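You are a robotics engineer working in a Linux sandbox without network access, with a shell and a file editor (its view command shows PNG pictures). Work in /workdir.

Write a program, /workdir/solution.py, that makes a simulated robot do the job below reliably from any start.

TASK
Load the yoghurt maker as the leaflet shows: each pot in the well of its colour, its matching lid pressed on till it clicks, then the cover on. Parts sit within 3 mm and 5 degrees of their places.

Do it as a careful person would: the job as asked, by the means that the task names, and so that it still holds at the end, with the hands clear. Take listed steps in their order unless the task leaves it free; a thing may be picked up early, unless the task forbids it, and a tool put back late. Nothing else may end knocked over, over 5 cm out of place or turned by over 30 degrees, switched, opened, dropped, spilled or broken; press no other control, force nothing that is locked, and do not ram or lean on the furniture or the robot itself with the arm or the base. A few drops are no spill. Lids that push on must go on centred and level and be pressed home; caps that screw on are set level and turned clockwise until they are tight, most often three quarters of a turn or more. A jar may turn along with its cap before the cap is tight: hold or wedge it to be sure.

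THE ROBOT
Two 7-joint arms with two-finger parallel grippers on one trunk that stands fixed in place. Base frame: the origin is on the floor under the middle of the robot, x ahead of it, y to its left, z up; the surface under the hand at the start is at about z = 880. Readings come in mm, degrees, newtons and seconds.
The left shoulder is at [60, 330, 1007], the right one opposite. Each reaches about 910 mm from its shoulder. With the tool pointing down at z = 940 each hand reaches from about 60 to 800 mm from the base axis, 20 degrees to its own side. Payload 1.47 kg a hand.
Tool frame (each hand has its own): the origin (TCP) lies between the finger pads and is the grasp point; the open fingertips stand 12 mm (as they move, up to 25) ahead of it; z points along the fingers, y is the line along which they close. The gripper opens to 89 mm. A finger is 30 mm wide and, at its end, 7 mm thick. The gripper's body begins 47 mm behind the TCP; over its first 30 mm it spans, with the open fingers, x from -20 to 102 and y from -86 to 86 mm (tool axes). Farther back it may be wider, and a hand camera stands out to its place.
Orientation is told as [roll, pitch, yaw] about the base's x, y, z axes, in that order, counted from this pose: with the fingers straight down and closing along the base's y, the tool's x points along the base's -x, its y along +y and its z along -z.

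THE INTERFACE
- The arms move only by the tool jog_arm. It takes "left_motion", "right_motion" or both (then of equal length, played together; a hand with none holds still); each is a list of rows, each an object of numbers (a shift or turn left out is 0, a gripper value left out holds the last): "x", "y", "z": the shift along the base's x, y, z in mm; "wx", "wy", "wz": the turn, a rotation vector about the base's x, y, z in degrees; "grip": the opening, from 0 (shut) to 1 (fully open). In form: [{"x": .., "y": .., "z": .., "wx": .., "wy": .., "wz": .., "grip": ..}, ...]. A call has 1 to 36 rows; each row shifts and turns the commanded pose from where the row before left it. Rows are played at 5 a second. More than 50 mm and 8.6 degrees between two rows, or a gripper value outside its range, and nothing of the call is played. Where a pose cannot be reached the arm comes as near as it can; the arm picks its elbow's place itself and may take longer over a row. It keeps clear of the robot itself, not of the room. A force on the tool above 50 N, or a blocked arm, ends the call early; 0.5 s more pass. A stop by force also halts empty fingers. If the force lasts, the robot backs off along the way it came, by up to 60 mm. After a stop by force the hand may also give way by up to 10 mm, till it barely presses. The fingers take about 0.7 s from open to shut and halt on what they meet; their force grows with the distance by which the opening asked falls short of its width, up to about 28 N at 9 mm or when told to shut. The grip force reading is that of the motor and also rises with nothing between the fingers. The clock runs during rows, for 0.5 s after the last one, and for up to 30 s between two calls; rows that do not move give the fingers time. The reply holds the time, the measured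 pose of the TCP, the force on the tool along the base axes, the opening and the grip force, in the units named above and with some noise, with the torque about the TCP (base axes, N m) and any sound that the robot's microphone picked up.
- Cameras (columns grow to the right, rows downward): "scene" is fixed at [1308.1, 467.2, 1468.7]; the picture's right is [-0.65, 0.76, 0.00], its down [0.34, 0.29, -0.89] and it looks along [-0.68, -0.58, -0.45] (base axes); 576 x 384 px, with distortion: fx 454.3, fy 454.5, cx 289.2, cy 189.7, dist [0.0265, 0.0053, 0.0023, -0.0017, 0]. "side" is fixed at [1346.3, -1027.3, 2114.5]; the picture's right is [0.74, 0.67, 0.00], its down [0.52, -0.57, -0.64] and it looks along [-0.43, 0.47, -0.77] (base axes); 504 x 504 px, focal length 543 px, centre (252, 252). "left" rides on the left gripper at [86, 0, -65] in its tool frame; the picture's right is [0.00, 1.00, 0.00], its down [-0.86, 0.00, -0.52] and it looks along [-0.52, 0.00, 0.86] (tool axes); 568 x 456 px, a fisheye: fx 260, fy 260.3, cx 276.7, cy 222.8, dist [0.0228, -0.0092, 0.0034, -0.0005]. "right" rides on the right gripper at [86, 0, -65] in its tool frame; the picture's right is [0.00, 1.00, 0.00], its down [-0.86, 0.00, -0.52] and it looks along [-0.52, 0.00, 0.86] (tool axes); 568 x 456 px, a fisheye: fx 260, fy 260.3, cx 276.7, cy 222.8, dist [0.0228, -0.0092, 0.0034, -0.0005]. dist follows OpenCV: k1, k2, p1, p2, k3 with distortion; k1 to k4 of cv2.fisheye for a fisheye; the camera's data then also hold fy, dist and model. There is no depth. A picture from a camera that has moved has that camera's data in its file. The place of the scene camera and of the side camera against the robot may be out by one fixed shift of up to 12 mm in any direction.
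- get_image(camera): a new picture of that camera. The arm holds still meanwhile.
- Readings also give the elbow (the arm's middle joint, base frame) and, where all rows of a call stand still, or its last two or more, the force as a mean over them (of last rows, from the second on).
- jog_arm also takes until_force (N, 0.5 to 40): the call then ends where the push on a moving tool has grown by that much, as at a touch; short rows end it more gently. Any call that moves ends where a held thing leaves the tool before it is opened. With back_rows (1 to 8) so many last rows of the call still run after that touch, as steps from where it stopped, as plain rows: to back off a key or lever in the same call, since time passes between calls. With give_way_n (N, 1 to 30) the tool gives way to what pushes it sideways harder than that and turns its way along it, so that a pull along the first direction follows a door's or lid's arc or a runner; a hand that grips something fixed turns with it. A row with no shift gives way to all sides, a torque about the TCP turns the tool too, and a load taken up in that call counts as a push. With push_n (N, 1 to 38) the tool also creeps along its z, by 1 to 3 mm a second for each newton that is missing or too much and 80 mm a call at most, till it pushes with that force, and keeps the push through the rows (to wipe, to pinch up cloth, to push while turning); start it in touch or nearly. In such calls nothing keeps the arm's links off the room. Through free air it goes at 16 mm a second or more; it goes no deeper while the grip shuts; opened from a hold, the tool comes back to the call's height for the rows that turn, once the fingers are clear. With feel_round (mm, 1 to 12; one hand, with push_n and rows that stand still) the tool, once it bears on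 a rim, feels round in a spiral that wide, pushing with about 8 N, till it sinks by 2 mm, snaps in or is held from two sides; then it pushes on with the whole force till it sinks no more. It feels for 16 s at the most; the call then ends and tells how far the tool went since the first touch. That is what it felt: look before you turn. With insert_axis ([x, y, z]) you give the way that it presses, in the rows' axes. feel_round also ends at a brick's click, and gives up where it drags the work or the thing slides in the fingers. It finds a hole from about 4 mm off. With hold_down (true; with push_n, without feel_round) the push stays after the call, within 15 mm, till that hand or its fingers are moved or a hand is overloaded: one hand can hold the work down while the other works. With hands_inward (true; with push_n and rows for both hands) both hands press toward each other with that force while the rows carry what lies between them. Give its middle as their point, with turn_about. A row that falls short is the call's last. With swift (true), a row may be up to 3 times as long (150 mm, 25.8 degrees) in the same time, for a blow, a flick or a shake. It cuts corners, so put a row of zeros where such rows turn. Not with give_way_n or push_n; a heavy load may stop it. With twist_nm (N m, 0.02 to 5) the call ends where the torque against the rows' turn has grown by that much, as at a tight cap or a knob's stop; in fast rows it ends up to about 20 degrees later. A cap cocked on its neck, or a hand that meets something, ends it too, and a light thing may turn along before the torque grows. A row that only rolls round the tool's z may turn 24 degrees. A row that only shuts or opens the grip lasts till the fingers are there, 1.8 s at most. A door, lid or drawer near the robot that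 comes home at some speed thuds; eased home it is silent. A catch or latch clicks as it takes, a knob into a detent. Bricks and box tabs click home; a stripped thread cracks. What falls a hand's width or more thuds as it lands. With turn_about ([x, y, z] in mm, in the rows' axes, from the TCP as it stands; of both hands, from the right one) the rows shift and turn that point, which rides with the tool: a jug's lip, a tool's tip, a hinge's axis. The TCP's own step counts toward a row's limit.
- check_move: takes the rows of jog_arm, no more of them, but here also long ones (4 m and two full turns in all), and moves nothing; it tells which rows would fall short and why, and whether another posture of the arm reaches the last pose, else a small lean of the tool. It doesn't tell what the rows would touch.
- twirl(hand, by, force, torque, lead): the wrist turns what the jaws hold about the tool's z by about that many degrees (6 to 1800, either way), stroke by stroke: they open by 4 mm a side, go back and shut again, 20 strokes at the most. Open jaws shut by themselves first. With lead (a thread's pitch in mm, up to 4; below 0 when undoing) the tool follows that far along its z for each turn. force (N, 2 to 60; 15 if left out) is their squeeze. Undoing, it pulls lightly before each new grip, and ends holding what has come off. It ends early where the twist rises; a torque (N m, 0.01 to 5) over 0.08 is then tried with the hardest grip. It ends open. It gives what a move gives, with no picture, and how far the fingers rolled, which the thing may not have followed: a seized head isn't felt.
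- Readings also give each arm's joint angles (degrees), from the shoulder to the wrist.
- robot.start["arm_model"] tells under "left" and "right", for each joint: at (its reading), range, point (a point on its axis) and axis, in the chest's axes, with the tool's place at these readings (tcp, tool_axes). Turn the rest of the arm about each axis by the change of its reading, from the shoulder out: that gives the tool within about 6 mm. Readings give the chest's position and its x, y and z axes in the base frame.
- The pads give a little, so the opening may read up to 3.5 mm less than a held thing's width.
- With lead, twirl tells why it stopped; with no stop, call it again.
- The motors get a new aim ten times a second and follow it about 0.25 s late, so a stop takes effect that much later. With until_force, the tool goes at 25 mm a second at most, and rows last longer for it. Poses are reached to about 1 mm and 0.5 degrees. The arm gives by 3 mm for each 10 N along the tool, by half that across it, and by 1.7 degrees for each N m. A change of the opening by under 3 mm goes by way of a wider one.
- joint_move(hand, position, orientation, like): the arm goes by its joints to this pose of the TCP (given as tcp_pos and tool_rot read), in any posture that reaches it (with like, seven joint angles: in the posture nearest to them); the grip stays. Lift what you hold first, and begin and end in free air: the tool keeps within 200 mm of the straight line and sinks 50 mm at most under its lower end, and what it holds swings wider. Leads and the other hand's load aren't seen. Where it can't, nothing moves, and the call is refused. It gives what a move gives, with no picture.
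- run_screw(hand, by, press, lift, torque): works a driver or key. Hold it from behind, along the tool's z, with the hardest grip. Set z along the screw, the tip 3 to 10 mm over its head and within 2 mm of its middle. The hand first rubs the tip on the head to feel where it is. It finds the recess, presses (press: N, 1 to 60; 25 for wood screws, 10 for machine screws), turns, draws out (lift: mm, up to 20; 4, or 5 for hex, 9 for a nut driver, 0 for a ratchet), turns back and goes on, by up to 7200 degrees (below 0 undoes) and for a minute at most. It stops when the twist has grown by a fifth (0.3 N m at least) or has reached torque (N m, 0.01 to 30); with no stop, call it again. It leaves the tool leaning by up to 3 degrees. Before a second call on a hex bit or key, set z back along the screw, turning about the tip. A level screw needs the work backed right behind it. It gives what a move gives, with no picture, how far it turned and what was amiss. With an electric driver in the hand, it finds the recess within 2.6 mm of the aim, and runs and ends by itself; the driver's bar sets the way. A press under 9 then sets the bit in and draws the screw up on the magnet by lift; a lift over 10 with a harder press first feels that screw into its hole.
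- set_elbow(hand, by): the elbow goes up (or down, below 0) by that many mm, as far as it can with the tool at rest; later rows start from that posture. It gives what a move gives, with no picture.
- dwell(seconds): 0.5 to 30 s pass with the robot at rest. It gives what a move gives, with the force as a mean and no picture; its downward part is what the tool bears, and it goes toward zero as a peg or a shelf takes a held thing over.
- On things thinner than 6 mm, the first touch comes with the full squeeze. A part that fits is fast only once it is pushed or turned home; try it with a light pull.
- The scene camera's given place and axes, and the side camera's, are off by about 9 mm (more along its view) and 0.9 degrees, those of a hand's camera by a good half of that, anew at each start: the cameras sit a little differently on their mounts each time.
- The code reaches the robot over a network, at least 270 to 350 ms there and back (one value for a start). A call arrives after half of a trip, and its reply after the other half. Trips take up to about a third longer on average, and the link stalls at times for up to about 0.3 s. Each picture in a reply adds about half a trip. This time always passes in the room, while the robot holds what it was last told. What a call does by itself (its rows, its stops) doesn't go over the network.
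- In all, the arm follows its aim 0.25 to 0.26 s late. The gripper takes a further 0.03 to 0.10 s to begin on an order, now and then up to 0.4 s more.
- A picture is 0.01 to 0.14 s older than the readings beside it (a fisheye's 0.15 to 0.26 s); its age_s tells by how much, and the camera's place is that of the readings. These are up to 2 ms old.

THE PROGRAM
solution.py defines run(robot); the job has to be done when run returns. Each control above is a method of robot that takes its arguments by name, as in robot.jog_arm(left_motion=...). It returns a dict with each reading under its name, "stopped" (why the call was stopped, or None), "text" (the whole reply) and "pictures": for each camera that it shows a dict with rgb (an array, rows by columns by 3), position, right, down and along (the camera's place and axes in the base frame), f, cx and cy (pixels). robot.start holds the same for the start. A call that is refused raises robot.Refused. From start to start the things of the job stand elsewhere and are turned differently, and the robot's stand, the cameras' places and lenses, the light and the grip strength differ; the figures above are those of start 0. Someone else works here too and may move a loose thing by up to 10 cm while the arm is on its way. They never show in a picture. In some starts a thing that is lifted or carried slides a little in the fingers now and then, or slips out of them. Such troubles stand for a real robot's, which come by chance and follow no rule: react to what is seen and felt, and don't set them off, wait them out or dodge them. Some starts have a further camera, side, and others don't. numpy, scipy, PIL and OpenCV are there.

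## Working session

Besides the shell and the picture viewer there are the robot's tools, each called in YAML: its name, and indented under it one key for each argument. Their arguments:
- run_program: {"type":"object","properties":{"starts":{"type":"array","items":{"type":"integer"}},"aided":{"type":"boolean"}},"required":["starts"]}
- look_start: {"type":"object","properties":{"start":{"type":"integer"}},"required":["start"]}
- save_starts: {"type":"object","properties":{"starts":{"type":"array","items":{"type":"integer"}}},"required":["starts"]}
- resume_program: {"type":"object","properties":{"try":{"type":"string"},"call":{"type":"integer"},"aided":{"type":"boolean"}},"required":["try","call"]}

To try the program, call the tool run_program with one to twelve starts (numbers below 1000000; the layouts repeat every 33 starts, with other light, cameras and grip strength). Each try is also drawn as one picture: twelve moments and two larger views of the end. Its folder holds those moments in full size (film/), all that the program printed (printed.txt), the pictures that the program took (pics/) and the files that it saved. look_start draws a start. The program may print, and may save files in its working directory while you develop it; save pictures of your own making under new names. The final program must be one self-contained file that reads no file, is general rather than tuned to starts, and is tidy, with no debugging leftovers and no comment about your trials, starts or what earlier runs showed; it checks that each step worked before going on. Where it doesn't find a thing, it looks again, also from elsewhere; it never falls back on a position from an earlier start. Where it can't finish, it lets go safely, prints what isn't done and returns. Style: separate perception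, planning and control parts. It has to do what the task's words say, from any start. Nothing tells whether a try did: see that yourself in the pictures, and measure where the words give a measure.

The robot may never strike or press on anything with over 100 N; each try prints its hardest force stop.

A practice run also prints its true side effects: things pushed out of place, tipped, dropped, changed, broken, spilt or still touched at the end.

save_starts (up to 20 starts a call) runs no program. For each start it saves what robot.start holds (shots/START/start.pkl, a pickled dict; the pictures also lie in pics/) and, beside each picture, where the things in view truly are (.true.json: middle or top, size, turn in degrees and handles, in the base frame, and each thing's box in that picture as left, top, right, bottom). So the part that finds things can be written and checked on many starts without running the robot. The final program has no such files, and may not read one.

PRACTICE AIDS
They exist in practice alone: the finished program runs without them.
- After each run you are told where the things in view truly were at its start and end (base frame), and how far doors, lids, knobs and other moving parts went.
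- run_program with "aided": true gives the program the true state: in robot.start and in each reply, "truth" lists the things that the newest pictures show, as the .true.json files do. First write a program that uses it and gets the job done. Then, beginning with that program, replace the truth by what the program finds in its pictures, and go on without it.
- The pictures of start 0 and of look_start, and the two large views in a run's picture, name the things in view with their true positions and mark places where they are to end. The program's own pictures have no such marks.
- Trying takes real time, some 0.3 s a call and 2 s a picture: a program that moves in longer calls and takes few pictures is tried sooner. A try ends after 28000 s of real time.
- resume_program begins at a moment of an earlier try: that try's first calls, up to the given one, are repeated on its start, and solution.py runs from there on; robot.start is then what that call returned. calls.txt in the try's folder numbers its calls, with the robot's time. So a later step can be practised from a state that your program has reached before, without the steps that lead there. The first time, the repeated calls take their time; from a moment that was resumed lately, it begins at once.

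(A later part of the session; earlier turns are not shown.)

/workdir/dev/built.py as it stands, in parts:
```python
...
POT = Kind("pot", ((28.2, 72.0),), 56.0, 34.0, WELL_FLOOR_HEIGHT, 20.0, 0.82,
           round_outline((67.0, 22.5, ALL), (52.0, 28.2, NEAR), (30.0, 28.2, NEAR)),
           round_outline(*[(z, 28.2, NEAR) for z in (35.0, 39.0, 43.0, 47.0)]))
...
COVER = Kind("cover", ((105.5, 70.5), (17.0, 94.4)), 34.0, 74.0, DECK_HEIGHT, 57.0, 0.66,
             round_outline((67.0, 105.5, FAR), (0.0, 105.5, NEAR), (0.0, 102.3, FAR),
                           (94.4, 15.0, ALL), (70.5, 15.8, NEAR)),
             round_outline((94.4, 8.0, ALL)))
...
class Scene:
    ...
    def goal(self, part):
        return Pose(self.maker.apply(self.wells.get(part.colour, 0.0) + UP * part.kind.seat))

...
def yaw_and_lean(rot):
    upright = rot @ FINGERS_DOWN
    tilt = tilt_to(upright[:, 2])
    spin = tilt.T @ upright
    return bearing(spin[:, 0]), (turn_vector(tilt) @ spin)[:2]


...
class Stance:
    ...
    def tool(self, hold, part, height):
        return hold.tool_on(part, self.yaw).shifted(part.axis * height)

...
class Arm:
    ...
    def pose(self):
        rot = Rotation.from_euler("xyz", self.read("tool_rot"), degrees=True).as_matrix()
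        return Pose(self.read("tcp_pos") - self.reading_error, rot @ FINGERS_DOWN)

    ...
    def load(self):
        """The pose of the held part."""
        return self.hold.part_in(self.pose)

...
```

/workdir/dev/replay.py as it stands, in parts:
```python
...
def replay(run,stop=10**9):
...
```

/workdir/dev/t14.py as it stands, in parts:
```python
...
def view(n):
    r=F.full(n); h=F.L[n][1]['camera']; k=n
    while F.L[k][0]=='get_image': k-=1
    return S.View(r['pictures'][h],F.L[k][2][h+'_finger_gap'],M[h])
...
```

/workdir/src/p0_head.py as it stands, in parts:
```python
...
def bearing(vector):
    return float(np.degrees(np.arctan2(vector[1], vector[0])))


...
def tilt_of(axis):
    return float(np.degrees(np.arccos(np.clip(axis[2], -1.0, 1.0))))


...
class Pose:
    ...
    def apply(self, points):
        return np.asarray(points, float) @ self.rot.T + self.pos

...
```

run_program:
  starts: [34,37,38,39,40,41,42,43,44,46,47,48]
  aided: true

```text
start 34: the simulator could not run this start; take another

start 37: the program ran to its end; ended at 835 s after 262 calls; force stops 0; side effects: none; picture: runs/011_start37/film.png
truly, at the start (base frame, mm): yoghurt maker middle [605.0, -180.0, 905.0], turned -90.0 degrees; plain yoghurt pot middle [694.0, 18.0, 925.0], turned 29.0 degrees; strawberry yoghurt pot middle [610.0, 175.0, 925.0], turned -65.0 degrees; lemon yoghurt pot middle [697.0, 261.0, 925.0], turned -110.0 degrees; pistachio yoghurt pot middle [610.0, 261.0, 925.0], turned -74.0 degrees; blueberry yoghurt pot middle [415.0, -61.0, 916.0], turned 71.0 degrees; chocolate yoghurt pot middle [697.0, 175.0, 925.0], turned -101.0 degrees; yoghurt maker cover middle [537.0, -453.0, 927.0], turned 91.0 degrees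; white pot lid middle [343.0, 58.0, 888.0], turned -81.0 degrees; red pot lid middle [523.0, 3.0, 897.0], turned 90.0 degrees; yellow pot lid middle [610.0, 3.0, 897.0], turned 90.0 degrees; green pot lid middle [523.0, 175.0, 897.0], turned 90.0 degrees; blue pot lid middle [610.0, 89.0, 897.0], turned 90.0 degrees; brown pot lid middle [523.0, 89.0, 897.0], turned 90.0 degrees; yoghurt pot board middle [610.0, 132.0, 884.0], turned -90.0 degrees; lever middle [662.0, 420.0, 1069.0], turned to 0.1 degrees (shut 0.0, open 85.0)
truly, at the end (base frame, mm): yoghurt maker middle [605.0, -180.0, 905.0], turned -90.0 degrees; plain yoghurt pot middle [608.0, -252.0, 940.0], turned -109.0 degrees; strawberry yoghurt pot middle [670.0, -217.0, 940.0], turned -170.0 degrees; lemon yoghurt pot middle [671.0, -144.0, 940.0], turned 79.0 degrees; pistachio yoghurt pot middle [608.0, -108.0, 940.0], turned -154.0 degrees; blueberry yoghurt pot middle [546.0, -144.0, 940.0], turned 61.0 degrees; chocolate yoghurt pot middle [547.0, -216.0, 940.0], turned 162.0 degrees; yoghurt maker cover middle [537.0, -453.0, 927.0], turned 91.0 degrees; white pot lid middle [343.0, 58.0, 888.0], turned -81.0 degrees; red pot lid middle [670.0, -217.0, 973.0], turned -9.0 degrees; yellow pot lid middle [671.0, -144.0, 973.0], turned 78.0 degrees; green pot lid middle [523.0, 175.0, 897.0], turned 90.0 degrees; blue pot lid middle [610.0, 89.0, 897.0], turned 90.0 degrees; brown pot lid middle [523.0, 89.0, 897.0], turned 90.0 degrees; lever middle [662.0, 420.0, 1069.0], turned to 0.1 degrees (shut 0.0, open 85.0); walnut middle [507.0, 552.0, 903.0], turned -54.0 degrees
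truly, parts that move: lever turns from 0 (shut) to 85 (open) degrees: 0.1 at the start, 0.1 to 0.1 on the way, 0.1 at the end; switch turns from -7 (shut) to 7 (open) degrees: -7 at the start, -7 to -7 on the way, -7 at the end; sandwich press switch turns from -7 (shut) to 7 (open) degrees: -7 at the start, -7 to -7 on the way, -7 at the end; second upper bench drawer from the left slides from 0 (shut) to 405 (open) mm: 0 at the start, 0 to 0 on the way, 0 at the end; third upper bench drawer from the left slides from 0 (shut) to 405 (open) mm: 0 at the start, 0 to 0 on the way, 0 at the end; reamer turns from 0 (shut) to 90 (open) degrees: 0 at the start, 0 to 0 on the way, 0 at the end
yellow pot: it is not where it was; looking again
yellow pot after release [-0.1 -1.2 -0.1]
red pot after release [ 0.2 -0.1 -0. ]
white pot after release [ 0.2 -0.4 -0. ]
green pot after release [ 0.9 -0.4  0.1]
blue pot after release [ 0.   0.  -0.1]
brown pot after release [ 0.6 -0.7 -0. ]
yellow lid after release [ 0.7 -0.4  0. ]
red lid after release [-0.3 -1.5 -0. ]
Stopped: the white lid cannot be gripped where it is.
calls 262 real 2263 cpu 158

start 38: the simulator could not run this start; take another

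start 39: the program ran to its end; ended at 944 s after 317 calls; force stops 0; side effects: none; picture: runs/011_start39/film.png
truly, at the start (base frame, mm): yoghurt maker middle [607.0, -224.0, 905.0], turned -89.0 degrees; plain yoghurt pot middle [697.0, 82.0, 925.0], turned 104.0 degrees; strawberry yoghurt pot middle [368.0, 96.0, 916.0], turned 160.0 degrees; lemon yoghurt pot middle [697.0, 211.0, 925.0], turned -110.0 degrees; pistachio yoghurt pot middle [610.0, 211.0, 925.0], turned -74.0 degrees; blueberry yoghurt pot middle [697.0, -47.0, 925.0], turned -83.0 degrees; chocolate yoghurt pot middle [487.0, 121.0, 925.0], turned 92.0 degrees; yoghurt maker cover middle [597.0, -479.0, 927.0], turned -90.0 degrees; white pot lid middle [523.0, 211.0, 897.0], turned 90.0 degrees; red pot lid middle [523.0, -47.0, 897.0], turned 90.0 degrees; yellow pot lid middle [610.0, -47.0, 897.0], turned 90.0 degrees; green pot lid middle [402.0, -117.0, 888.0], turned -121.0 degrees; blue pot lid middle [610.0, 39.0, 897.0], turned 90.0 degrees; brown pot lid middle [523.0, 39.0, 897.0], turned 90.0 degrees; lever middle [662.0, 370.0, 1069.0], turned to 0.1 degrees (shut 0.0, open 85.0); yoghurt pot board middle [610.0, 82.0, 884.0], turned -90.0 degrees
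truly, at the end (base frame, mm): yoghurt maker middle [607.0, -224.0, 905.0], turned -89.0 degrees; plain yoghurt pot middle [612.0, -296.0, 940.0], turned -48.0 degrees; strawberry yoghurt pot middle [674.0, -259.0, 940.0], turned 104.0 degrees; lemon yoghurt pot middle [672.0, -187.0, 940.0], turned 154.0 degrees; pistachio yoghurt pot middle [609.0, -152.0, 940.0], turned 163.0 degrees; blueberry yoghurt pot middle [548.0, -189.0, 940.0], turned 173.0 degrees; chocolate yoghurt pot middle [548.0, -261.0, 940.0], turned 38.0 degrees; yoghurt maker cover middle [611.0, -225.0, 971.0], turned -64.0 degrees; white pot lid middle [612.0, -296.0, 973.0], turned 70.0 degrees; red pot lid middle [674.0, -259.0, 973.0], turned -30.0 degrees; yellow pot lid middle [672.0, -187.0, 973.0], turned 84.0 degrees; green pot lid middle [609.0, -152.0, 973.0], turned -127.0 degrees; blue pot lid middle [548.0, -189.0, 973.0], turned -10.0 degrees; brown pot lid middle [548.0, -261.0, 973.0], turned 44.0 degrees; walnut middle [507.0, 502.0, 903.0], turned -54.0 degrees; nut bowl middle [520.0, 510.0, 901.0], turned 90.0 degrees
truly, parts that move: lever turns from 0 (shut) to 85 (open) degrees: 0.1 at the start, 0.1 to 0.1 on the way, 0.1 at the end; switch turns from -7 (shut) to 7 (open) degrees: -7 at the start, -7 to -7 on the way, -7 at the end; sandwich press switch turns from -7 (shut) to 7 (open) degrees: -7 at the start, -7 to -7 on the way, -7 at the end; second upper bench drawer from the left slides from 0 (shut) to 405 (open) mm: 0 at the start, 0 to 0 on the way, 0 at the end; reamer turns from 0 (shut) to 90 (open) degrees: 0 at the start, 0 to 0 on the way, 0 at the end; third upper bench drawer from the left slides from 0 (shut) to 405 (open) mm: 0 at the start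, 0 to 0 on the way, 0 at the end
yellow pot after release [ 0.4  0.1 -0. ]
red pot after release [ 0.7 -0.8 -0.1]
white pot after release [ 0.2 -0.8  0. ]
green pot after release [ 0.9 -0.3  0. ]
blue pot: it is not where it was; looking again
blue pot after release [ 0.3 -1.2 -0. ]
brown pot after release [ 0.6 -0.7  0. ]
yellow lid after release [-0.  -0.2  0.1]
red lid after release [ 0.3  0.3 -0.1]
white lid after release [-0.7  0.1 -0. ]
green lid after release [ 0.4  0.4 -0. ]
blue lid after release [0.4 0.1 0. ]
brown lid after release [-0.3  0.6 -0.1]
cover after release [ 0.5  0.4 -0.3]
calls 317 real 2595 cpu 145

start 40: the simulator could not run this start; take another

start 41: the simulator could not run this start; take another

start 42: the simulator could not run this start; take another

start 43: the simulator could not run this start; take another

start 44: the program did not end by itself; ended at 80 s after 37 calls; force stops 0; side effects: none; picture: runs/011_start44/film.png
truly, at the start (base frame, mm): yoghurt maker middle [609.0, -238.0, 905.0], turned -89.0 degrees; plain yoghurt pot middle [697.0, 39.0, 925.0], turned -92.0 degrees; strawberry yoghurt pot middle [611.0, 181.0, 925.0], turned 17.0 degrees; lemon yoghurt pot middle [697.0, 211.0, 925.0], turned -110.0 degrees; pistachio yoghurt pot middle [523.0, 232.0, 925.0], turned -115.0 degrees; blueberry yoghurt pot middle [697.0, -47.0, 925.0], turned -83.0 degrees; chocolate yoghurt pot middle [697.0, 125.0, 925.0], turned -101.0 degrees; yoghurt maker cover middle [586.0, -490.0, 927.0], turned -88.0 degrees; white pot lid middle [392.0, 168.0, 888.0], turned -140.0 degrees; red pot lid middle [612.0, -64.0, 897.0], turned -36.0 degrees; yellow pot lid middle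 [423.0, -188.0, 888.0], turned -153.0 degrees; green pot lid middle [523.0, 125.0, 897.0], turned 90.0 degrees; blue pot lid middle [581.0, 28.0, 897.0], turned -17.0 degrees; brown pot lid middle [342.0, -83.0, 888.0], turned 93.0 degrees; lever middle [662.0, 370.0, 1069.0], turned to 0.1 degrees (shut 0.0, open 85.0); yoghurt pot board middle [610.0, 82.0, 884.0], turned -90.0 degrees
truly, at the end (base frame, mm): yoghurt maker middle [609.0, -238.0, 905.0], turned -89.0 degrees; plain yoghurt pot middle [697.0, 39.0, 925.0], turned -92.0 degrees; strawberry yoghurt pot middle [611.0, 181.0, 925.0], turned 17.0 degrees; lemon yoghurt pot middle [697.0, 211.0, 925.0], turned -110.0 degrees; pistachio yoghurt pot middle [523.0, 232.0, 925.0], turned -115.0 degrees; blueberry yoghurt pot middle [697.0, -47.0, 925.0], turned -83.0 degrees; chocolate yoghurt pot middle [697.0, 125.0, 925.0], turned -101.0 degrees; yoghurt maker cover middle [586.0, -490.0, 927.0], turned -88.0 degrees; white pot lid middle [392.0, 168.0, 888.0], turned -140.0 degrees; red pot lid middle [612.0, -64.0, 897.0], turned -36.0 degrees; yellow pot lid middle [423.0, -188.0, 888.0], turned -153.0 degrees; green pot lid middle [523.0, 125.0, 897.0], turned 90.0 degrees; blue pot lid middle [581.0, 28.0, 897.0], turned -17.0 degrees; brown pot lid middle [342.0, -83.0, 888.0], turned 93.0 degrees; yoghurt pot board middle [610.0, 82.0, 884.0], turned -90.0 degrees; second upper bench drawer from the left middle [413.0, 17.0, 754.0], slid to 0.0 (shut 0.0, open 405.0)
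truly, parts that move: lever turns from 0 (shut) to 85 (open) degrees: 0.1 at the start, 0.1 to 0.1 on the way, 0.1 at the end; switch turns from -7 (shut) to 7 (open) degrees: -7 at the start, -7 to -7 on the way, -7 at the end; second upper bench drawer from the left slides from 0 (shut) to 405 (open) mm: 0 at the start, 0 to 0 on the way, 0 at the end

start 46: the program ran to its end; ended at 964 s after 322 calls; force stops 0; side effects: none; picture: runs/011_start46/film.png
truly, at the start (base frame, mm): yoghurt maker middle [564.0, -244.0, 905.0], turned 93.0 degrees; plain yoghurt pot middle [697.0, 39.0, 925.0], turned -92.0 degrees; strawberry yoghurt pot middle [596.0, 158.0, 925.0], turned -174.0 degrees; lemon yoghurt pot middle [692.0, 233.0, 925.0], turned 74.0 degrees; pistachio yoghurt pot middle [361.0, -15.0, 916.0], turned -136.0 degrees; blueberry yoghurt pot middle [697.0, -47.0, 925.0], turned -83.0 degrees; chocolate yoghurt pot middle [697.0, 125.0, 925.0], turned -101.0 degrees; yoghurt maker cover middle [550.0, -497.0, 927.0], turned -175.0 degrees; white pot lid middle [495.0, 245.0, 895.0], turned 162.0 degrees; red pot lid middle [471.0, -52.0, 895.0], turned -171.0 degrees; yellow pot lid middle [610.0, -47.0, 897.0], turned 90.0 degrees; green pot lid middle [523.0, 125.0, 897.0], turned 90.0 degrees; blue pot lid middle [606.0, 47.0, 897.0], turned 120.0 degrees; brown pot lid middle [523.0, 39.0, 897.0], turned 90.0 degrees; yoghurt pot board middle [610.0, 82.0, 884.0], turned -90.0 degrees; lever middle [662.0, 370.0, 1069.0], turned to 0.1 degrees (shut 0.0, open 85.0)
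truly, at the end (base frame, mm): yoghurt maker middle [564.0, -244.0, 905.0], turned 93.0 degrees; plain yoghurt pot middle [557.0, -172.0, 940.0], turned 100.0 degrees; strawberry yoghurt pot middle [497.0, -210.0, 940.0], turned 70.0 degrees; lemon yoghurt pot middle [501.0, -283.0, 940.0], turned -28.0 degrees; pistachio yoghurt pot middle [566.0, -315.0, 940.0], turned 51.0 degrees; blueberry yoghurt pot middle [626.0, -276.0, 940.0], turned -123.0 degrees; chocolate yoghurt pot middle [622.0, -204.0, 940.0], turned -168.0 degrees; yoghurt maker cover middle [561.0, -243.0, 971.0], turned -146.0 degrees; white pot lid middle [557.0, -172.0, 973.0], turned 72.0 degrees; red pot lid middle [497.0, -210.0, 973.0], turned 88.0 degrees; yellow pot lid middle [501.0, -283.0, 973.0], turned 56.0 degrees; green pot lid middle [566.0, -315.0, 973.0], turned -83.0 degrees; blue pot lid middle [626.0, -276.0, 973.0], turned 21.0 degrees; brown pot lid middle [622.0, -204.0, 973.0], turned 46.0 degrees; nut bowl middle [520.0, 510.0, 901.0], turned 90.0 degrees; lever middle [662.0, 370.0, 1069.0], turned to 0.1 degrees (shut 0.0, open 85.0)
truly, parts that move: lever turns from 0 (shut) to 85 (open) degrees: 0.1 at the start, 0.1 to 0.1 on the way, 0.1 at the end; sandwich press switch turns from -7 (shut) to 7 (open) degrees: -7 at the start, -7 to -7 on the way, -7 at the end; switch turns from -7 (shut) to 7 (open) degrees: -7 at the start, -7 to -7 on the way, -7 at the end; reamer turns from 0 (shut) to 90 (open) degrees: 0 at the start, 0 to 0 on the way, 0 at the end
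white pot after release [1.1 0.2 0.1]
red pot: the fingers did not get round it; looking again
red pot after release [ 0.4 -0.5  0.1]
yellow pot after release [ 0.4 -0.2  0. ]
brown pot after release [1.  0.5 0. ]
blue pot after release [-0.1 -0.3 -0. ]
green pot after release [ 1.2 -0.2 -0. ]
white lid after release [ 0.7 -0.4  0.1]
red lid after release [ 0.5  0.3 -0. ]
yellow lid after release [0.4 0.1 0.1]
brown lid after release [ 0.6  0.3 -0. ]
blue lid after release [ 0.8 -0.3 -0.1]
green lid after release [ 0.3  0.8 -0.1]
cover after release [ 0.2  0.5 -0.4]
calls 322 real 2571 cpu 142

start 47: the program ran to its end; ended at 1001 s after 328 calls; force stops 0; side effects: none; picture: runs/011_start47/film.png
truly, at the start (base frame, mm): yoghurt maker middle [585.0, -304.0, 905.0], turned -92.0 degrees; plain yoghurt pot middle [697.0, -11.0, 925.0], turned -92.0 degrees; strawberry yoghurt pot middle [610.0, 75.0, 925.0], turned -65.0 degrees; lemon yoghurt pot middle [697.0, 161.0, 925.0], turned -110.0 degrees; pistachio yoghurt pot middle [607.0, 189.0, 925.0], turned -178.0 degrees; blueberry yoghurt pot middle [697.0, -97.0, 925.0], turned -83.0 degrees; chocolate yoghurt pot middle [347.0, 18.0, 916.0], turned 71.0 degrees; yoghurt maker cover middle [547.0, -552.0, 927.0], turned 84.0 degrees; white pot lid middle [477.0, 161.0, 897.0], turned -97.0 degrees; red pot lid middle [523.0, -97.0, 897.0], turned 90.0 degrees; yellow pot lid middle [610.0, -97.0, 897.0], turned 90.0 degrees; green pot lid middle [523.0, 75.0, 897.0], turned 90.0 degrees; blue pot lid middle [610.0, -11.0, 897.0], turned 90.0 degrees; brown pot lid middle [395.0, -184.0, 888.0], turned -173.0 degrees; yoghurt pot board middle [610.0, 32.0, 884.0], turned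 -90.0 degrees; lever middle [662.0, 320.0, 1069.0], turned to 0.1 degrees (shut 0.0, open 85.0)
truly, at the end (base frame, mm): yoghurt maker middle [583.0, -304.0, 905.0], turned -91.0 degrees; plain yoghurt pot middle [585.0, -375.0, 940.0], turned 177.0 degrees; strawberry yoghurt pot middle [649.0, -341.0, 940.0], turned -126.0 degrees; lemon yoghurt pot middle [650.0, -270.0, 940.0], turned 168.0 degrees; pistachio yoghurt pot middle [587.0, -232.0, 940.0], turned 70.0 degrees; blueberry yoghurt pot middle [525.0, -267.0, 940.0], turned -171.0 degrees; chocolate yoghurt pot middle [523.0, -340.0, 940.0], turned 13.0 degrees; yoghurt maker cover middle [586.0, -305.0, 971.0], turned 112.0 degrees; white pot lid middle [585.0, -375.0, 973.0], turned 83.0 degrees; red pot lid middle [649.0, -341.0, 973.0], turned -28.0 degrees; yellow pot lid middle [650.0, -270.0, 973.0], turned 75.0 degrees; green pot lid middle [587.0, -232.0, 973.0], turned 68.0 degrees; blue pot lid middle [525.0, -267.0, 973.0], turned -10.0 degrees; brown pot lid middle [523.0, -340.0, 973.0], turned 154.0 degrees; walnut middle [507.0, 452.0, 903.0], turned -54.0 degrees; nut bowl middle [520.0, 460.0, 901.0], turned 90.0 degrees
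truly, parts that move: lever turns from 0 (shut) to 85 (open) degrees: 0.1 at the start, 0.1 to 0.1 on the way, 0.1 at the end; switch turns from -7 (shut) to 7 (open) degrees: -7 at the start, -7 to -7 on the way, -7 at the end; vent key slides from 0 (shut) to 2 (open) mm: -0 at the start, -0 to -0 on the way, -0 at the end; second upper bench drawer from the left slides from 0 (shut) to 405 (open) mm: 0 at the start, 0 to 0 on the way, 0 at the end; sandwich press switch turns from -7 (shut) to 7 (open) degrees: -7 at the start, -7 to -7 on the way, -7 at the end; reamer turns from 0 (shut) to 90 (open) degrees: 0 at the start, 0 to 0 on the way, 0 at the end; third upper bench drawer from the left slides from 0 (shut) to 405 (open) mm: 0 at the start, 0 to 0 on the way, 0 at the end
yellow pot after release [-0.2  0.7  0. ]
red pot after release [ 0.8 -0.  -0. ]
white pot after release [-1.  -0.4  0.1]
green pot: it slipped out of the fingers; looking again
green pot after release [ 1.1 -0.9  0. ]
blue pot after release [ 0.6  0.6 -0. ]
brown pot after release [1.  0.7 0. ]
yellow lid after release [ 1.1 -1.7  0.1]
red lid after release [ 0.8 -0.3 -0.1]
white lid after release [-1.3  0.6  0. ]
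green lid after release [ 0.4  1.  -0. ]
blue lid after release [ 1.  -0.3  0. ]
brown lid after release [ 0.  -1.5 -0.1]
cover after release [-0.3 -0.6 -0.3]
calls 328 real 2646 cpu 152

start 48: the program ran to its end; ended at 1065 s after 349 calls; force stops 0; side effects: none; picture: runs/011_start48/film.png
truly, at the start (base frame, mm): yoghurt maker middle [605.0, -230.0, 905.0], turned -90.0 degrees; plain yoghurt pot middle [697.0, 39.0, 925.0], turned -92.0 degrees; strawberry yoghurt pot middle [610.0, 125.0, 925.0], turned -65.0 degrees; lemon yoghurt pot middle [697.0, 211.0, 925.0], turned -110.0 degrees; pistachio yoghurt pot middle [610.0, 211.0, 925.0], turned -74.0 degrees; blueberry yoghurt pot middle [414.0, 3.0, 916.0], turned -150.0 degrees; chocolate yoghurt pot middle [697.0, 125.0, 925.0], turned -101.0 degrees; yoghurt maker cover middle [604.0, -474.0, 927.0], turned -86.0 degrees; white pot lid middle [516.0, 242.0, 897.0], turned 93.0 degrees; red pot lid middle [593.0, -68.0, 897.0], turned -23.0 degrees; yellow pot lid middle [615.0, 28.0, 897.0], turned -23.0 degrees; green pot lid middle [523.0, 125.0, 897.0], turned 90.0 degrees; blue pot lid middle [405.0, 181.0, 888.0], turned -81.0 degrees; brown pot lid middle [523.0, 39.0, 897.0], turned 90.0 degrees; vent key middle [608.0, 605.0, 982.0], slid to -0.0 (shut 0.0, open 2.0); walnut middle [508.0, 502.0, 903.0], turned -54.0 degrees
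truly, at the end (base frame, mm): yoghurt maker middle [605.0, -230.0, 905.0], turned -90.0 degrees; plain yoghurt pot middle [608.0, -303.0, 940.0], turned 106.0 degrees; strawberry yoghurt pot middle [671.0, -266.0, 940.0], turned -175.0 degrees; lemon yoghurt pot middle [670.0, -194.0, 940.0], turned 159.0 degrees; pistachio yoghurt pot middle [607.0, -157.0, 940.0], turned 169.0 degrees; blueberry yoghurt pot middle [546.0, -194.0, 940.0], turned 98.0 degrees; chocolate yoghurt pot middle [545.0, -266.0, 940.0], turned 165.0 degrees; yoghurt maker cover middle [609.0, -229.0, 971.0], turned -61.0 degrees; white pot lid middle [608.0, -303.0, 973.0], turned 178.0 degrees; red pot lid middle [671.0, -266.0, 973.0], turned -97.0 degrees; yellow pot lid middle [670.0, -194.0, 973.0], turned -64.0 degrees; green pot lid middle [607.0, -157.0, 973.0], turned 66.0 degrees; blue pot lid middle [546.0, -194.0, 973.0], turned 149.0 degrees; brown pot lid middle [545.0, -266.0, 973.0], turned 41.0 degrees; walnut middle [508.0, 502.0, 903.0], turned -54.0 degrees; nut bowl middle [520.0, 510.0, 901.0], turned 90.0 degrees
truly, parts that move: vent key slides from 0 (shut) to 2 (open) mm: -0 at the start, -0 to -0 on the way, -0 at the end; switch turns from -7 (shut) to 7 (open) degrees: -7 at the start, -7 to -7 on the way, -7 at the end; lever turns from 0 (shut) to 85 (open) degrees: 0.1 at the start, 0.1 to 0.1 on the way, 0.1 at the end; sandwich press switch turns from -7 (shut) to 7 (open) degrees: -7 at the start, -7 to -7 on the way, -7 at the end; second upper bench drawer from the left slides from 0 (shut) to 405 (open) mm: 0 at the start, 0 to 0 on the way, 0 at the end; reamer turns from 0 (shut) to 90 (open) degrees: 0 at the start, 0 to 0 on the way, 0 at the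 end; second lower bench drawer from the left slides from 0 (shut) to 405 (open) mm: 0 at the start, 0 to 0 on the way, 0 at the end; third upper bench drawer from the left slides from 0 (shut) to 405 (open) mm: 0 at the start, 0 to 0 on the way, 0 at the end
yellow pot after release [0.3 0.1 0. ]
red pot after release [-0.1 -0.4 -0. ]
white pot after release [ 0.  -1.1  0. ]
green pot after release [ 1.1 -0.1 -0. ]
blue pot after release [-0.2  0.1  0. ]
brown pot after release [-0.1 -0.5 -0. ]
yellow lid after release [-0.3 -0.7  0. ]
red lid after release [ 0.8 -0.9  0. ]
white lid after release [ 0.1 -0.5 -0. ]
green lid after release [-0.2  1.  -0. ]
blue lid after release [ 0.5 -0.4  0.1]
brown lid after release [-0.5 -0.4 -0. ]
cover after release [ 0.7  1.2 -0.3]
calls 349 real 2701 cpu 139
```

```bash
cd /workdir; (V=1 timeout 500 python3 dev/replay.py 011_start37 60 > /tmp/rep37.txt 2>&1 &); for r in 46 47 48 39; do echo == $r; python3 dev/show.py 011_start$r | grep -E "left the tool|leant|stopp|block|thud|TOUCH" | grep -vE "(4|7|14).0 (heard: snap )?TOUCH" | cut -c1-240; done; sleep 100; cat /tmp/rep37.txt | cut -c1-150
```

```text
== 46
77 231 l 10 d [  1.5  -1.3 -41.4] p [593.  156.8 983.1] e [-0.6  0.4 33.2] [-0.1, -12.0, 22.3] F [0.7, -0.1, 0.3] g 67.1 5.0 TOUCH
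== 47
138 446 r 8 d [-1.2  0.5 93.2] p [ 341.3  169.8 1027.3] e [-1.5 -0.3 -1. ] [0.0, 0.3, 20.6] F [0.7, 0.4, 0.0] g 0.0 stopped in row 8 (right hand): the held thing left the tool; the commanded pose is now the measured one
== 48
== 39
38 found 
     yellow pot: err [-1.3  0.7  1.3] tilt 0.0/0 
     red pot: err [-1.2  0.4  1.2] tilt 0.0/0 
     white pot: err [-0.8  0.   0.4] tilt 0.0/0 
     brown pot: err [-1.5  0.6  1. ] tilt 0.0/0 
     blue pot: err [-0.9 -0.5  1.1] tilt 0.0/0 
     green pot: err [-1.2  0.4  1.2] tilt 0.0/0 
     yellow lid: err [-1.   0.   0.5] tilt 0.0/0 
     red lid: err [-0.9  0.1  0.2] tilt 0.0/0 
     white lid: err [0.2 0.8 0. ] tilt 0.0/0 
     brown lid: err [-1.3  0.1  0.6] tilt 0.0/0 
     blue lid: err [-1.1 -0.1  1.1] tilt 0.0/0 
     green lid: err [-1.   0.5  0.5] tilt 0.0/0 
     cover: err [ 0.  -2.4 -1.2] tilt 0.0/0 mounts [-0.  -1.7  0.2  0.2  0.6 -0.5] [-2.3 -4.7  8.3 -0.3  0.4 -0. ]
38 plan yellow pot left cost 2.5 pitch -4 swing 49 spot
40 sight yellow pot NONE q 0.22 d [-0.8  4.7 -0. ] err [14.9 30.4  1.3] tilt 0.0/0
yellow pot: it is not where it was; looking again
```

```bash
cd /workdir; python3 - <<'EOF'
import pickle,glob,numpy as np
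np.set_printoptions(precision=1,suppress=True,linewidth=200)
for f in sorted(glob.glob('runs/01[01]_start*/log.pkl')):
    L=pickle.load(open(f,'rb')); print(f.split('/')[1],'feel',[n for n,l in enumerate(L) if 'push_n' in l[1]], 'heard',sorted({str(l[2].get('heard')) for l in L}))
    last=None; T={}
    for n,(nm,k,r) in enumerate(L):
        for t in r.get('truth',[]):
            T[t['name']]=t
            if t['name']=='yoghurt maker':
                c=np.r_[t['centre'],t['yaw']]
                if last is not None and np.abs(c-last).max()>.9: print('   maker moved',n,c-last)
                last=c
    print('   tilts',[t.get('tilt') for k,t in T.items() if 'lid' in k or 'cover' in k], T['yoghurt maker cover'])
    for n,(nm,k,r) in enumerate(L):
        if k.get('until_force')==7.0 and 34<r['right_finger_gap']<37: print('   cover',n,r['right_tcp_pos'],r['right_wrist_force'],r['right_ft_torque'],r['right_tool_rot'])
EOF
```

```text
010_start12 feel [] heard ['None', 'snap']
   tilts [0, 0, 0, 0, 0, 0, 0] {'name': 'yoghurt maker cover', 'centre': [608.0, -181.0, 971.0], 'size': [212.0, 212.0, 94.0], 'yaw': -61.0, 'tilt': 0, 'foot_top_z': [924.0, 1018.0]}
   cover 317 [609.3, -181.2, 1022.4] [-1.0, 0.2, -1.0] [0.02, -0.04, -0.01] [0.1, 0.4, -24.8]
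010_start19 feel [] heard ['None', 'snap']
   tilts [0, 0, 0, 0, 0, 0, 0] {'name': 'yoghurt maker cover', 'centre': [607.0, -278.0, 971.0], 'size': [212.0, 212.0, 94.0], 'yaw': -77.0, 'tilt': 0, 'foot_top_z': [924.0, 1018.0]}
   cover 282 [608.6, -279.2, 1022.1] [-1.6, 0.0, 1.9] [0.15, -0.13, 0.0] [0.0, 0.4, -34.5]
010_start2 feel [] heard ['None', 'snap']
   tilts [0, 0, 0, 0, 0, 0, 0] {'name': 'yoghurt maker cover', 'centre': [507.0, -270.0, 971.0], 'size': [212.0, 212.0, 94.0], 'yaw': -58.0, 'tilt': 0, 'foot_top_z': [924.0, 1018.0]}
   cover 274 [507.0, -270.2, 1021.7] [0.5, -0.2, -1.0] [-0.02, -0.04, 0.0] [0.3, 0.3, -32.3]
010_start3 feel [] heard ['None', 'snap']
   tilts [0, 0, 0, 0, 0, 0, 0] {'name': 'yoghurt maker cover', 'centre': [660.0, -330.0, 971.0], 'size': [212.0, 212.0, 94.0], 'yaw': 17.0, 'tilt': 0, 'foot_top_z': [924.0, 1018.0]}
   cover 456 [659.5, -330.3, 1023.5] [-0.7, 1.2, -2.3] [0.01, -0.02, 0.03] [0.2, -2.9, -40.0]
011_start37 feel [] heard ['None', 'snap']
   tilts [0, 0, 0, 0, 0, 0, 0] {'name': 'yoghurt maker cover', 'centre': [537.0, -453.0, 927.0], 'size': [212.0, 212.0, 94.0], 'yaw': 91.0, 'tilt': 0, 'foot_top_z': [880.0, 974.0]}
011_start39 feel [] heard ['None', 'snap']
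   tilts [0, 0, 0, 0, 0, 0, 0] {'name': 'yoghurt maker cover', 'centre': [611.0, -225.0, 971.0], 'size': [212.0, 212.0, 94.0], 'yaw': -64.0, 'tilt': 0, 'foot_top_z': [924.0, 1018.0]}
   cover 313 [612.2, -225.1, 1022.8] [0.1, -0.4, -2.4] [-0.01, -0.03, 0.01] [0.3, 0.3, -29.1]
011_start46 feel [] heard ['None', 'snap']
   tilts [0, 0, 0, 0, 0, 0, 0] {'name': 'yoghurt maker cover', 'centre': [561.0, -243.0, 971.0], 'size': [212.0, 212.0, 94.0], 'yaw': -146.0, 'tilt': 0, 'foot_top_z': [924.0, 1018.0]}
   cover 318 [561.2, -243.4, 1023.7] [0.3, -0.9, -1.5] [-0.01, -0.01, 0.05] [0.0, 0.7, -30.1]
011_start47 feel [174] heard ['None', 'snap']
   maker moved 174 [-1.  0.  0.  1.]
   maker moved 175 [-1.  0.  0.  0.]
   tilts [0, 0, 0, 0, 0, 0, 0] {'name': 'yoghurt maker cover', 'centre': [586.0, -305.0, 971.0], 'size': [212.0, 212.0, 94.0], 'yaw': 112.0, 'tilt': 0, 'foot_top_z': [924.0, 1018.0]}
   cover 324 [587.7, -306.6, 1022.3] [0.1, 1.0, -1.6] [0.0, -0.02, 0.01] [0.1, 0.7, -37.4]
011_start48 feel [] heard ['None', 'snap']
   tilts [0, 0, 0, 0, 0, 0, 0] {'name': 'yoghurt maker cover', 'centre': [609.0, -229.0, 971.0], 'size': [212.0, 212.0, 94.0], 'yaw': -61.0, 'tilt': 0, 'foot_top_z': [924.0, 1018.0]}
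   cover 345 [609.5, -229.5, 1021.9] [-0.1, 0.2, -1.4] [-0.01, -0.04, -0.04] [0.1, 0.4, -29.7]
```

```bash
cd /workdir; python3 dev/show.py 011_start47 166 180 | cut -c1-420; python3 - <<'EOF'
import pickle
L=pickle.load(open('runs/011_start47/log.pkl','rb'))
for n in range(160,180):
    for t in L[n][2].get('truth',[]):
        if t['name'] in('pistachio yoghurt pot','yoghurt maker'): print(n,t)
print(L[174][2]['text'])
EOF
```

```text
166 532 r 8 d [ 2.  -0.1 91.8] p [ 331.7  187.9 1027.4] e [ 0.9  1.  -0.8] [0.0, 0.2, 22.4] F [-0.5, -0.1, -1.8] g 55.4
167 pic right
168 536 r 0 d [0 0 0] p [ 331.8  187.8 1027.2] e [ 0.1 -0.1 -0.2] [0.0, 0.2, 22.4] F [-0.2, -0.1, -2.1] g 55.4 right 200.0 right hand out of reach, approached as far as the arm can: row 1
169 542 r 21 d [ 256.6 -418.2   -0. ] p [ 588.1 -231.7 1027.9] e [-0.3 -1.3  0.7] [-0.1, -0.6, -29.4] F [0.2, -0.3, -2.8] g 54.4
170 pic right
171 547 r 10 d [  3.4  -2.4 -40.1] p [ 591.6 -234.9  989. ] e [ 0.1 -0.8  1.2] [-0.3, 3.7, -29.4] F [-0.4, 0.8, -3.1] g 54.4 5.0
172 550 r 3 d [ 0.2  2.1 -8.9] p [ 592.  -232.8  979.4] e [ 0.2  0.  -0.7] [-0.1, 4.2, -29.9] F [0.7, 0.0, -2.6] g 54.4 5.0
173 553 r 13 d [ -0.2  -0.  -33.3] p [ 591.4 -231.4  965.7] e [-0.4  1.4 19.6] [-0.2, 3.8, -29.4] F [-0.2, -1.1, -1.5] g 54.4 7.0 TOUCH
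174 571 r 2 d [0. 0. 0.] p [ 586.3 -232.8  964.6] e [-5.1 -1.4 -1.1] [1.0, 2.5, -27.8] F [6.7, 0.3, 5.4] g 54.4 10.0 4.0 [0.0, 0.0, -1.0] the right tool went since the first touch: [-5.9, -1.1, -1.0]
175 574 r 6 d [ 5.5 -0.  60.3] p [ 587.5 -232.  1017.6] e [-4.3  0.8 -7.3] [-0.9, 4.8, -29.4] F [0.1, -0.5, -2.4] g 54.4
176 577 r 6 d [ 4.3 -0.8  7.3] p [ 591.9 -232.9 1025.1] e [ 0.1 -0.1  0.2] [-0.3, 4.1, -29.3] F [-0.3, -0.5, -2.7] g 54.4
177 pic right
178 582 r 6 d [-4.8  1.2  5.6] p [ 586.4 -232.1 1029.2] e [-0.7 -0.4 -1.5] [-0.3, 4.1, -29.3] F [-0.3, -0.3, -2.3] g 54.4
179 pic right
180 587 r 9 d [ -0.3  -0.  -37.7] p [ 587.5 -230.7  992. ] e [1.4 1.4 0.5] [-0.3, 4.1, -29.3] F [0.3, 0.2, -1.8] g 54.4 5.0
160 {'name': 'yoghurt maker', 'centre': [585.0, -304.0, 905.0], 'size': [224.0, 230.0, 50.0], 'yaw': -92.0, 'tilt': 0, 'foot_top_z': [880.0, 930.0]}
160 {'name': 'pistachio yoghurt pot', 'centre': [331.0, 187.0, 916.0], 'size': [56.0, 56.0, 72.0], 'yaw': 122.0, 'tilt': 0, 'foot_top_z': [880.0, 952.0]}
161 {'name': 'yoghurt maker', 'centre': [585.0, -304.0, 905.0], 'size': [224.0, 230.0, 50.0], 'yaw': -92.0, 'tilt': 0, 'foot_top_z': [880.0, 930.0]}
161 {'name': 'pistachio yoghurt pot', 'centre': [331.0, 187.0, 916.0], 'size': [56.0, 56.0, 72.0], 'yaw': 122.0, 'tilt': 0, 'foot_top_z': [880.0, 952.0]}
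162 {'name': 'yoghurt maker', 'centre': [585.0, -304.0, 905.0], 'size': [224.0, 230.0, 50.0], 'yaw': -92.0, 'tilt': 0, 'foot_top_z': [880.0, 930.0]}
162 {'name': 'pistachio yoghurt pot', 'centre': [331.0, 187.0, 916.0], 'size': [56.0, 56.0, 72.0], 'yaw': 122.0, 'tilt': 0, 'foot_top_z': [880.0, 952.0]}
163 {'name': 'yoghurt maker', 'centre': [585.0, -304.0, 905.0], 'size': [224.0, 230.0, 50.0], 'yaw': -92.0, 'tilt': 0, 'foot_top_z': [880.0, 930.0]}
163 {'name': 'pistachio yoghurt pot', 'centre': [331.0, 187.0, 916.0], 'size': [56.0, 56.0, 72.0], 'yaw': 122.0, 'tilt': 0, 'foot_top_z': [880.0, 952.0]}
164 {'name': 'yoghurt maker', 'centre': [585.0, -304.0, 905.0], 'size': [224.0, 230.0, 50.0], 'yaw': -92.0, 'tilt': 0, 'foot_top_z': [880.0, 930.0]}
164 {'name': 'pistachio yoghurt pot', 'centre': [331.0, 187.0, 916.0], 'size': [56.0, 56.0, 72.0], 'yaw': 122.0, 'tilt': 0, 'foot_top_z': [880.0, 952.0]}
165 {'name': 'yoghurt maker', 'centre': [585.0, -304.0, 905.0], 'size': [224.0, 230.0, 50.0], 'yaw': -92.0, 'tilt': 0, 'foot_top_z': [880.0, 930.0]}
165 {'name': 'pistachio yoghurt pot', 'centre': [330.0, 188.0, 916.0], 'size': [56.0, 56.0, 72.0], 'yaw': 122.0, 'tilt': 0, 'foot_top_z': [880.0, 952.0]}
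166 {'name': 'yoghurt maker', 'centre': [585.0, -304.0, 905.0], 'size': [224.0, 230.0, 50.0], 'yaw': -92.0, 'tilt': 0, 'foot_top_z': [880.0, 930.0]}
166 {'name': 'pistachio yoghurt pot', 'centre': [333.0, 188.0, 1007.0], 'size': [56.0, 56.0, 72.0], 'yaw': 122.0, 'tilt': 0, 'foot_top_z': [970.0, 1043.0]}
167 {'name': 'yoghurt maker', 'centre': [585.0, -304.0, 905.0], 'size': [224.0, 230.0, 50.0], 'yaw': -92.0, 'tilt': 0, 'foot_top_z': [880.0, 930.0]}
167 {'name': 'pistachio yoghurt pot', 'centre': [333.0, 188.0, 1007.0], 'size': [56.0, 56.0, 72.0], 'yaw': 122.0, 'tilt': 0, 'foot_top_z': [970.0, 1043.0]}
168 {'name': 'yoghurt maker', 'centre': [585.0, -304.0, 905.0], 'size': [224.0, 230.0, 50.0], 'yaw': -92.0, 'tilt': 0, 'foot_top_z': [880.0, 930.0]}
168 {'name': 'pistachio yoghurt pot', 'centre': [333.0, 188.0, 1007.0], 'size': [56.0, 56.0, 72.0], 'yaw': 122.0, 'tilt': 0, 'foot_top_z': [970.0, 1043.0]}
169 {'name': 'yoghurt maker', 'centre': [585.0, -304.0, 905.0], 'size': [224.0, 230.0, 50.0], 'yaw': -92.0, 'tilt': 0, 'foot_top_z': [880.0, 930.0]}
169 {'name': 'pistachio yoghurt pot', 'centre': [590.0, -233.0, 1004.0], 'size': [56.0, 56.0, 72.0], 'yaw': 71.0, 'tilt': 0, 'foot_top_z': [967.0, 1040.0]}
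170 {'name': 'yoghurt maker', 'centre': [585.0, -304.0, 905.0], 'size': [224.0, 230.0, 50.0], 'yaw': -92.0, 'tilt': 0, 'foot_top_z': [880.0, 930.0]}
170 {'name': 'pistachio yoghurt pot', 'centre': [590.0, -233.0, 1004.0], 'size': [56.0, 56.0, 72.0], 'yaw': 71.0, 'tilt': 0, 'foot_top_z': [967.0, 1040.0]}
171 {'name': 'yoghurt maker', 'centre': [585.0, -304.0, 905.0], 'size': [224.0, 230.0, 50.0], 'yaw': -92.0, 'tilt': 0, 'foot_top_z': [880.0, 930.0]}
171 {'name': 'pistachio yoghurt pot', 'centre': [592.0, -235.0, 965.0], 'size': [56.0, 56.0, 72.0], 'yaw': 71.0, 'tilt': 4, 'foot_top_z': [927.0, 1003.0]}
172 {'name': 'yoghurt maker', 'centre': [585.0, -304.0, 905.0], 'size': [224.0, 230.0, 50.0], 'yaw': -92.0, 'tilt': 0, 'foot_top_z': [880.0, 930.0]}
172 {'name': 'pistachio yoghurt pot', 'centre': [592.0, -233.0, 955.0], 'size': [56.0, 56.0, 72.0], 'yaw': 71.0, 'tilt': 4, 'foot_top_z': [917.0, 994.0]}
173 {'name': 'yoghurt maker', 'centre': [585.0, -304.0, 905.0], 'size': [224.0, 230.0, 50.0], 'yaw': -92.0, 'tilt': 0, 'foot_top_z': [880.0, 930.0]}
173 {'name': 'pistachio yoghurt pot', 'centre': [591.0, -231.0, 942.0], 'size': [56.0, 56.0, 72.0], 'yaw': 71.0, 'tilt': 4, 'foot_top_z': [904.0, 980.0]}
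174 {'name': 'yoghurt maker', 'centre': [584.0, -304.0, 905.0], 'size': [224.0, 230.0, 50.0], 'yaw': -91.0, 'tilt': 0, 'foot_top_z': [880.0, 930.0]}
174 {'name': 'pistachio yoghurt pot', 'centre': [587.0, -233.0, 941.0], 'size': [56.0, 56.0, 72.0], 'yaw': 73.0, 'tilt': 1, 'foot_top_z': [904.0, 978.0]}
175 {'name': 'yoghurt maker', 'centre': [583.0, -304.0, 905.0], 'size': [224.0, 230.0, 50.0], 'yaw': -91.0, 'tilt': 0, 'foot_top_z': [880.0, 930.0]}
175 {'name': 'pistachio yoghurt pot', 'centre': [587.0, -232.0, 993.0], 'size': [56.0, 56.0, 72.0], 'yaw': 72.0, 'tilt': 1, 'foot_top_z': [957.0, 1030.0]}
176 {'name': 'yoghurt maker', 'centre': [583.0, -304.0, 905.0], 'size': [224.0, 230.0, 50.0], 'yaw': -91.0, 'tilt': 0, 'foot_top_z': [880.0, 930.0]}
176 {'name': 'pistachio yoghurt pot', 'centre': [592.0, -233.0, 1001.0], 'size': [56.0, 56.0, 72.0], 'yaw': 72.0, 'tilt': 0, 'foot_top_z': [965.0, 1037.0]}
177 {'name': 'yoghurt maker', 'centre': [583.0, -304.0, 905.0], 'size': [224.0, 230.0, 50.0], 'yaw': -91.0, 'tilt': 0, 'foot_top_z': [880.0, 930.0]}
177 {'name': 'pistachio yoghurt pot', 'centre': [592.0, -233.0, 1001.0], 'size': [56.0, 56.0, 72.0], 'yaw': 72.0, 'tilt': 0, 'foot_top_z': [965.0, 1037.0]}
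178 {'name': 'yoghurt maker', 'centre': [583.0, -304.0, 905.0], 'size': [224.0, 230.0, 50.0], 'yaw': -91.0, 'tilt': 0, 'foot_top_z': [880.0, 930.0]}
178 {'name': 'pistachio yoghurt pot', 'centre': [587.0, -232.0, 1005.0], 'size': [56.0, 56.0, 72.0], 'yaw': 72.0, 'tilt': 0, 'foot_top_z': [969.0, 1041.0]}
179 {'name': 'yoghurt maker', 'centre': [583.0, -304.0, 905.0], 'size': [224.0, 230.0, 50.0], 'yaw': -91.0, 'tilt': 0, 'foot_top_z': [880.0, 930.0]}
179 {'name': 'pistachio yoghurt pot', 'centre': [587.0, -232.0, 1005.0], 'size': [56.0, 56.0, 72.0], 'yaw': 72.0, 'tilt': 0, 'foot_top_z': [969.0, 1041.0]}
clock: 571.1
left_tcp_pos: [341.3, 421.9, 1167.9]
left_tool_rot: [-0.2, -0.1, 57.8]
left_wrist_force: [-0.2, -0.3, -0.3]
left_mean force: [-0.02, 0.06, 0.01]
left_ft_torque: [-0.01, 0.01, -0.01]
left_finger_gap: 88.7
left_gripper_force: 0.1
left_joint angles: [13.9, -34.2, -19.4, 111.9, -10.9, 100.4, -126.6]
left_elbow: [-55.6, 376.0, 1277.2]
right_tcp_pos: [586.3, -232.8, 964.6]
right_tool_rot: [1.0, 2.5, -27.8]
right_wrist_force: [6.7, 0.3, 5.4]
right_mean force: [-0.26, -0.08, 5.55]
right_ft_torque: [-0.08, -0.15, -0.1]
right_finger_gap: 54.4
right_gripper_force: 27.6
right_joint angles: [8.8, 13.6, 0.8, 100.0, 2.3, 67.8, -143.5]
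right_elbow: [179.7, -314.0, 1277.5]
right joints allow a turn about the tool's z of: [330.0, -30.0]
the right tool went since the first touch: [-5.9, -1.1, -1.0]
chest position: [0.2, -0.0, 1007.1]
chest axes: [[1.0, 0.0, -0.0001], [0.0, 1.0, 0.0], [0.0001, 0.0, 1.0]]
```

```bash
cd /workdir; cat > dev/rec.py <<'EOF'


# ---- development wrapper
import pickle as _pickle, time as _time, traceback as _tb, resource as _res
_run = run
_FL = dict(yellow='lemon', red='strawberry', white='plain', brown='chocolate', blue='blueberry', green='pistachio')
class _Rec:
    def __init__(s, robot):
        s.r = robot; s.start = robot.start; s.Refused = robot.Refused; s.n = 0; s.truth = {}
        s.log = [('start', {}, s.slim(robot.start))]
    def slim(s, rep):
        d = dict(rep)
        for t in d.get('truth', []): s.truth[t['name']] = dict(t, n=s.n)
        if d.get('pictures'): d['pictures'] = {c: {k: v for k, v in p.items() if k != 'rgb'} for c, p in d['pictures'].items()}
        return d
    def __getattr__(s, name):
        def call(**k):
            rep = getattr(s.r, name)(**k); s.n += 1
            s.log.append((name, k, s.slim(rep))); return rep
        return call
def _spy(rec):
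    G = globals(); out = open('fits.txt', 'w', buffering=1); np.set_printoptions(precision=1, suppress=True, linewidth=220)
    last, cur, rec.fits = {}, [None], []
    def say(*a): print(rec.n, *a, file=out)
    def terr(part, pose):
        t = rec.truth.get('yoghurt maker cover' if part.kind is COVER else _FL[part.colour] + ' yoghurt pot' if part.kind is POT else part.colour + ' pot lid')
        return f"tilt {tilt_of(pose.axis):.1f}" + (f"/{t['tilt']} err {pose.apply([0, 0, part.kind.height / 2]) - t['centre']}" + ('' if t['n'] == rec.n else ' (old)') if t else f" at {pose.pos}")
    def wrap(owner, name, after):
        f = owner[name] if isinstance(owner, dict) else getattr(owner, name)
        def g(*a, **k):
            r = f(*a, **k); after(r, *a, **k); return r
        owner.__setitem__(name, g) if isinstance(owner, dict) else setattr(owner, name, g)
    def keep(what, part, view, e, r):
        rec.fits.append(dict(n=rec.n, what=what, part=str(part), gap=view.gap, camera=(view.camera.pos, view.camera.rot), expected=(e.pos, e.rot), pose=(last['pose'].pos, last['pose'].rot), q=last['q']))
        say(what, part, 'OK' if r else 'NONE', f"q {last['q']:.2f} d", last['pose'].pos - e.pos, terr(part, last['pose']))
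    wrap(G, 'best_fit', lambda r, *a, **k: last.update(pose=r[0], q=r[1]))
    wrap(G, 'fit_maker', lambda r, *a, **k: last.update(maker=r))
    wrap(G, 'calibrate', lambda r, *a, **k: say('calib', r[0].round(3).tolist(), r[1].pos, f'q {r[2]:.2f}'))
    wrap(G, 'sight_in_hand', lambda r, kind, view, e, *a: keep(' hand', cur[0], view, e, r))
    wrap(Scene, 'sight', lambda r, sc, part, view, e: keep('sight', part, view, e, r))
    wrap(Scene, 'track_maker', lambda r, sc, *a: say('  maker', r, f"q {last['maker'][1]:.2f}", sc.maker.pos, round(bearing(sc.maker.rot[:, 0]), 1)))
    wrap(Scene, 'find_parts', lambda r, sc, *a: say('found', *[f'\n     {p}: ' + (terr(p, p.pose) if p.pose else 'MISSING') for p in sc.parts if not p.placed]))
    def plan(m, pl, part, *a):
        cur[0] = part; say('plan', part, m.hand, f'cost {m.cost:.1f} pitch {yaw_and_lean(m.hold.tool.rot)[1][1]:.0f}', 'spot' if m.spot else '')
    wrap(Planner, 'choose', plan)
    wrap(Job, 'seat', lambda r, job, arm, kind, stance, goal: say('  seat', cur[0], r, 'off', arm.load.pos - goal.pos, arm.heard))
def run(robot):
    rec = _Rec(robot); t0 = _time.time(); _spy(rec)
    try: _run(rec)
    except Exception: _tb.print_exc()
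    finally:
        _pickle.dump(rec.log, open('log.pkl', 'wb')); _pickle.dump(rec.fits, open('fits.pkl', 'wb'))
        print('real', round(_time.time() - t0), 'cpu', round(_time.process_time()), 'MB', _res.getrusage(_res.RUSAGE_SELF).ru_maxrss // 1024)
EOF
cat > dev/collect.py <<'EOF'
"""Replay old runs and store their fits as fits.pkl."""
import sys,pickle; sys.path.insert(0,'/workdir/dev')
import replay,io,contextlib
for run in sys.argv[1:]:
    b=io.StringIO()
    with contextlib.redirect_stdout(b): S,F,job,keep=replay.replay(run)
    open(f'/workdir/runs/{run}/fits.txt','w').write(b.getvalue())
    lines={int(l.split()[0]):l.split() for l in b.getvalue().split('\n') if len(l.split())>2 and l.split()[1] in('hand','sight')}
    out=[]
    for k in keep:
        w=lines[k['n']]; part='cover' if w[2]=='cover' else w[2]+' '+w[3]; v=k['view']
        out.append(dict(n=k['n'],what=' hand' if w[1]=='hand' else 'sight',part=part,gap=v.gap,camera=(v.camera.pos,v.camera.rot),expected=(k['guess'].pos,k['guess'].rot),pose=(k['pose'].pos,k['pose'].rot),q=k['q']))
    pickle.dump(out,open(f'/workdir/runs/{run}/fits.pkl','wb')); print(run,len(out),flush=True)
EOF
export OMP_NUM_THREADS=1 OPENBLAS_NUM_THREADS=1; (python3 dev/collect.py 011_start47 011_start46 011_start37 010_start12 010_start2 > /tmp/c1.txt 2>&1 &); python3 dev/collect.py 011_start48 011_start39 010_start19 010_start3 > /tmp/c2.txt 2>&1; cat /tmp/c1.txt /tmp/c2.txt
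```

```text
Shell command timed out.
Tool interaction exceeded 880.0 seconds.
```

```bash

```

```text
(no output)
```

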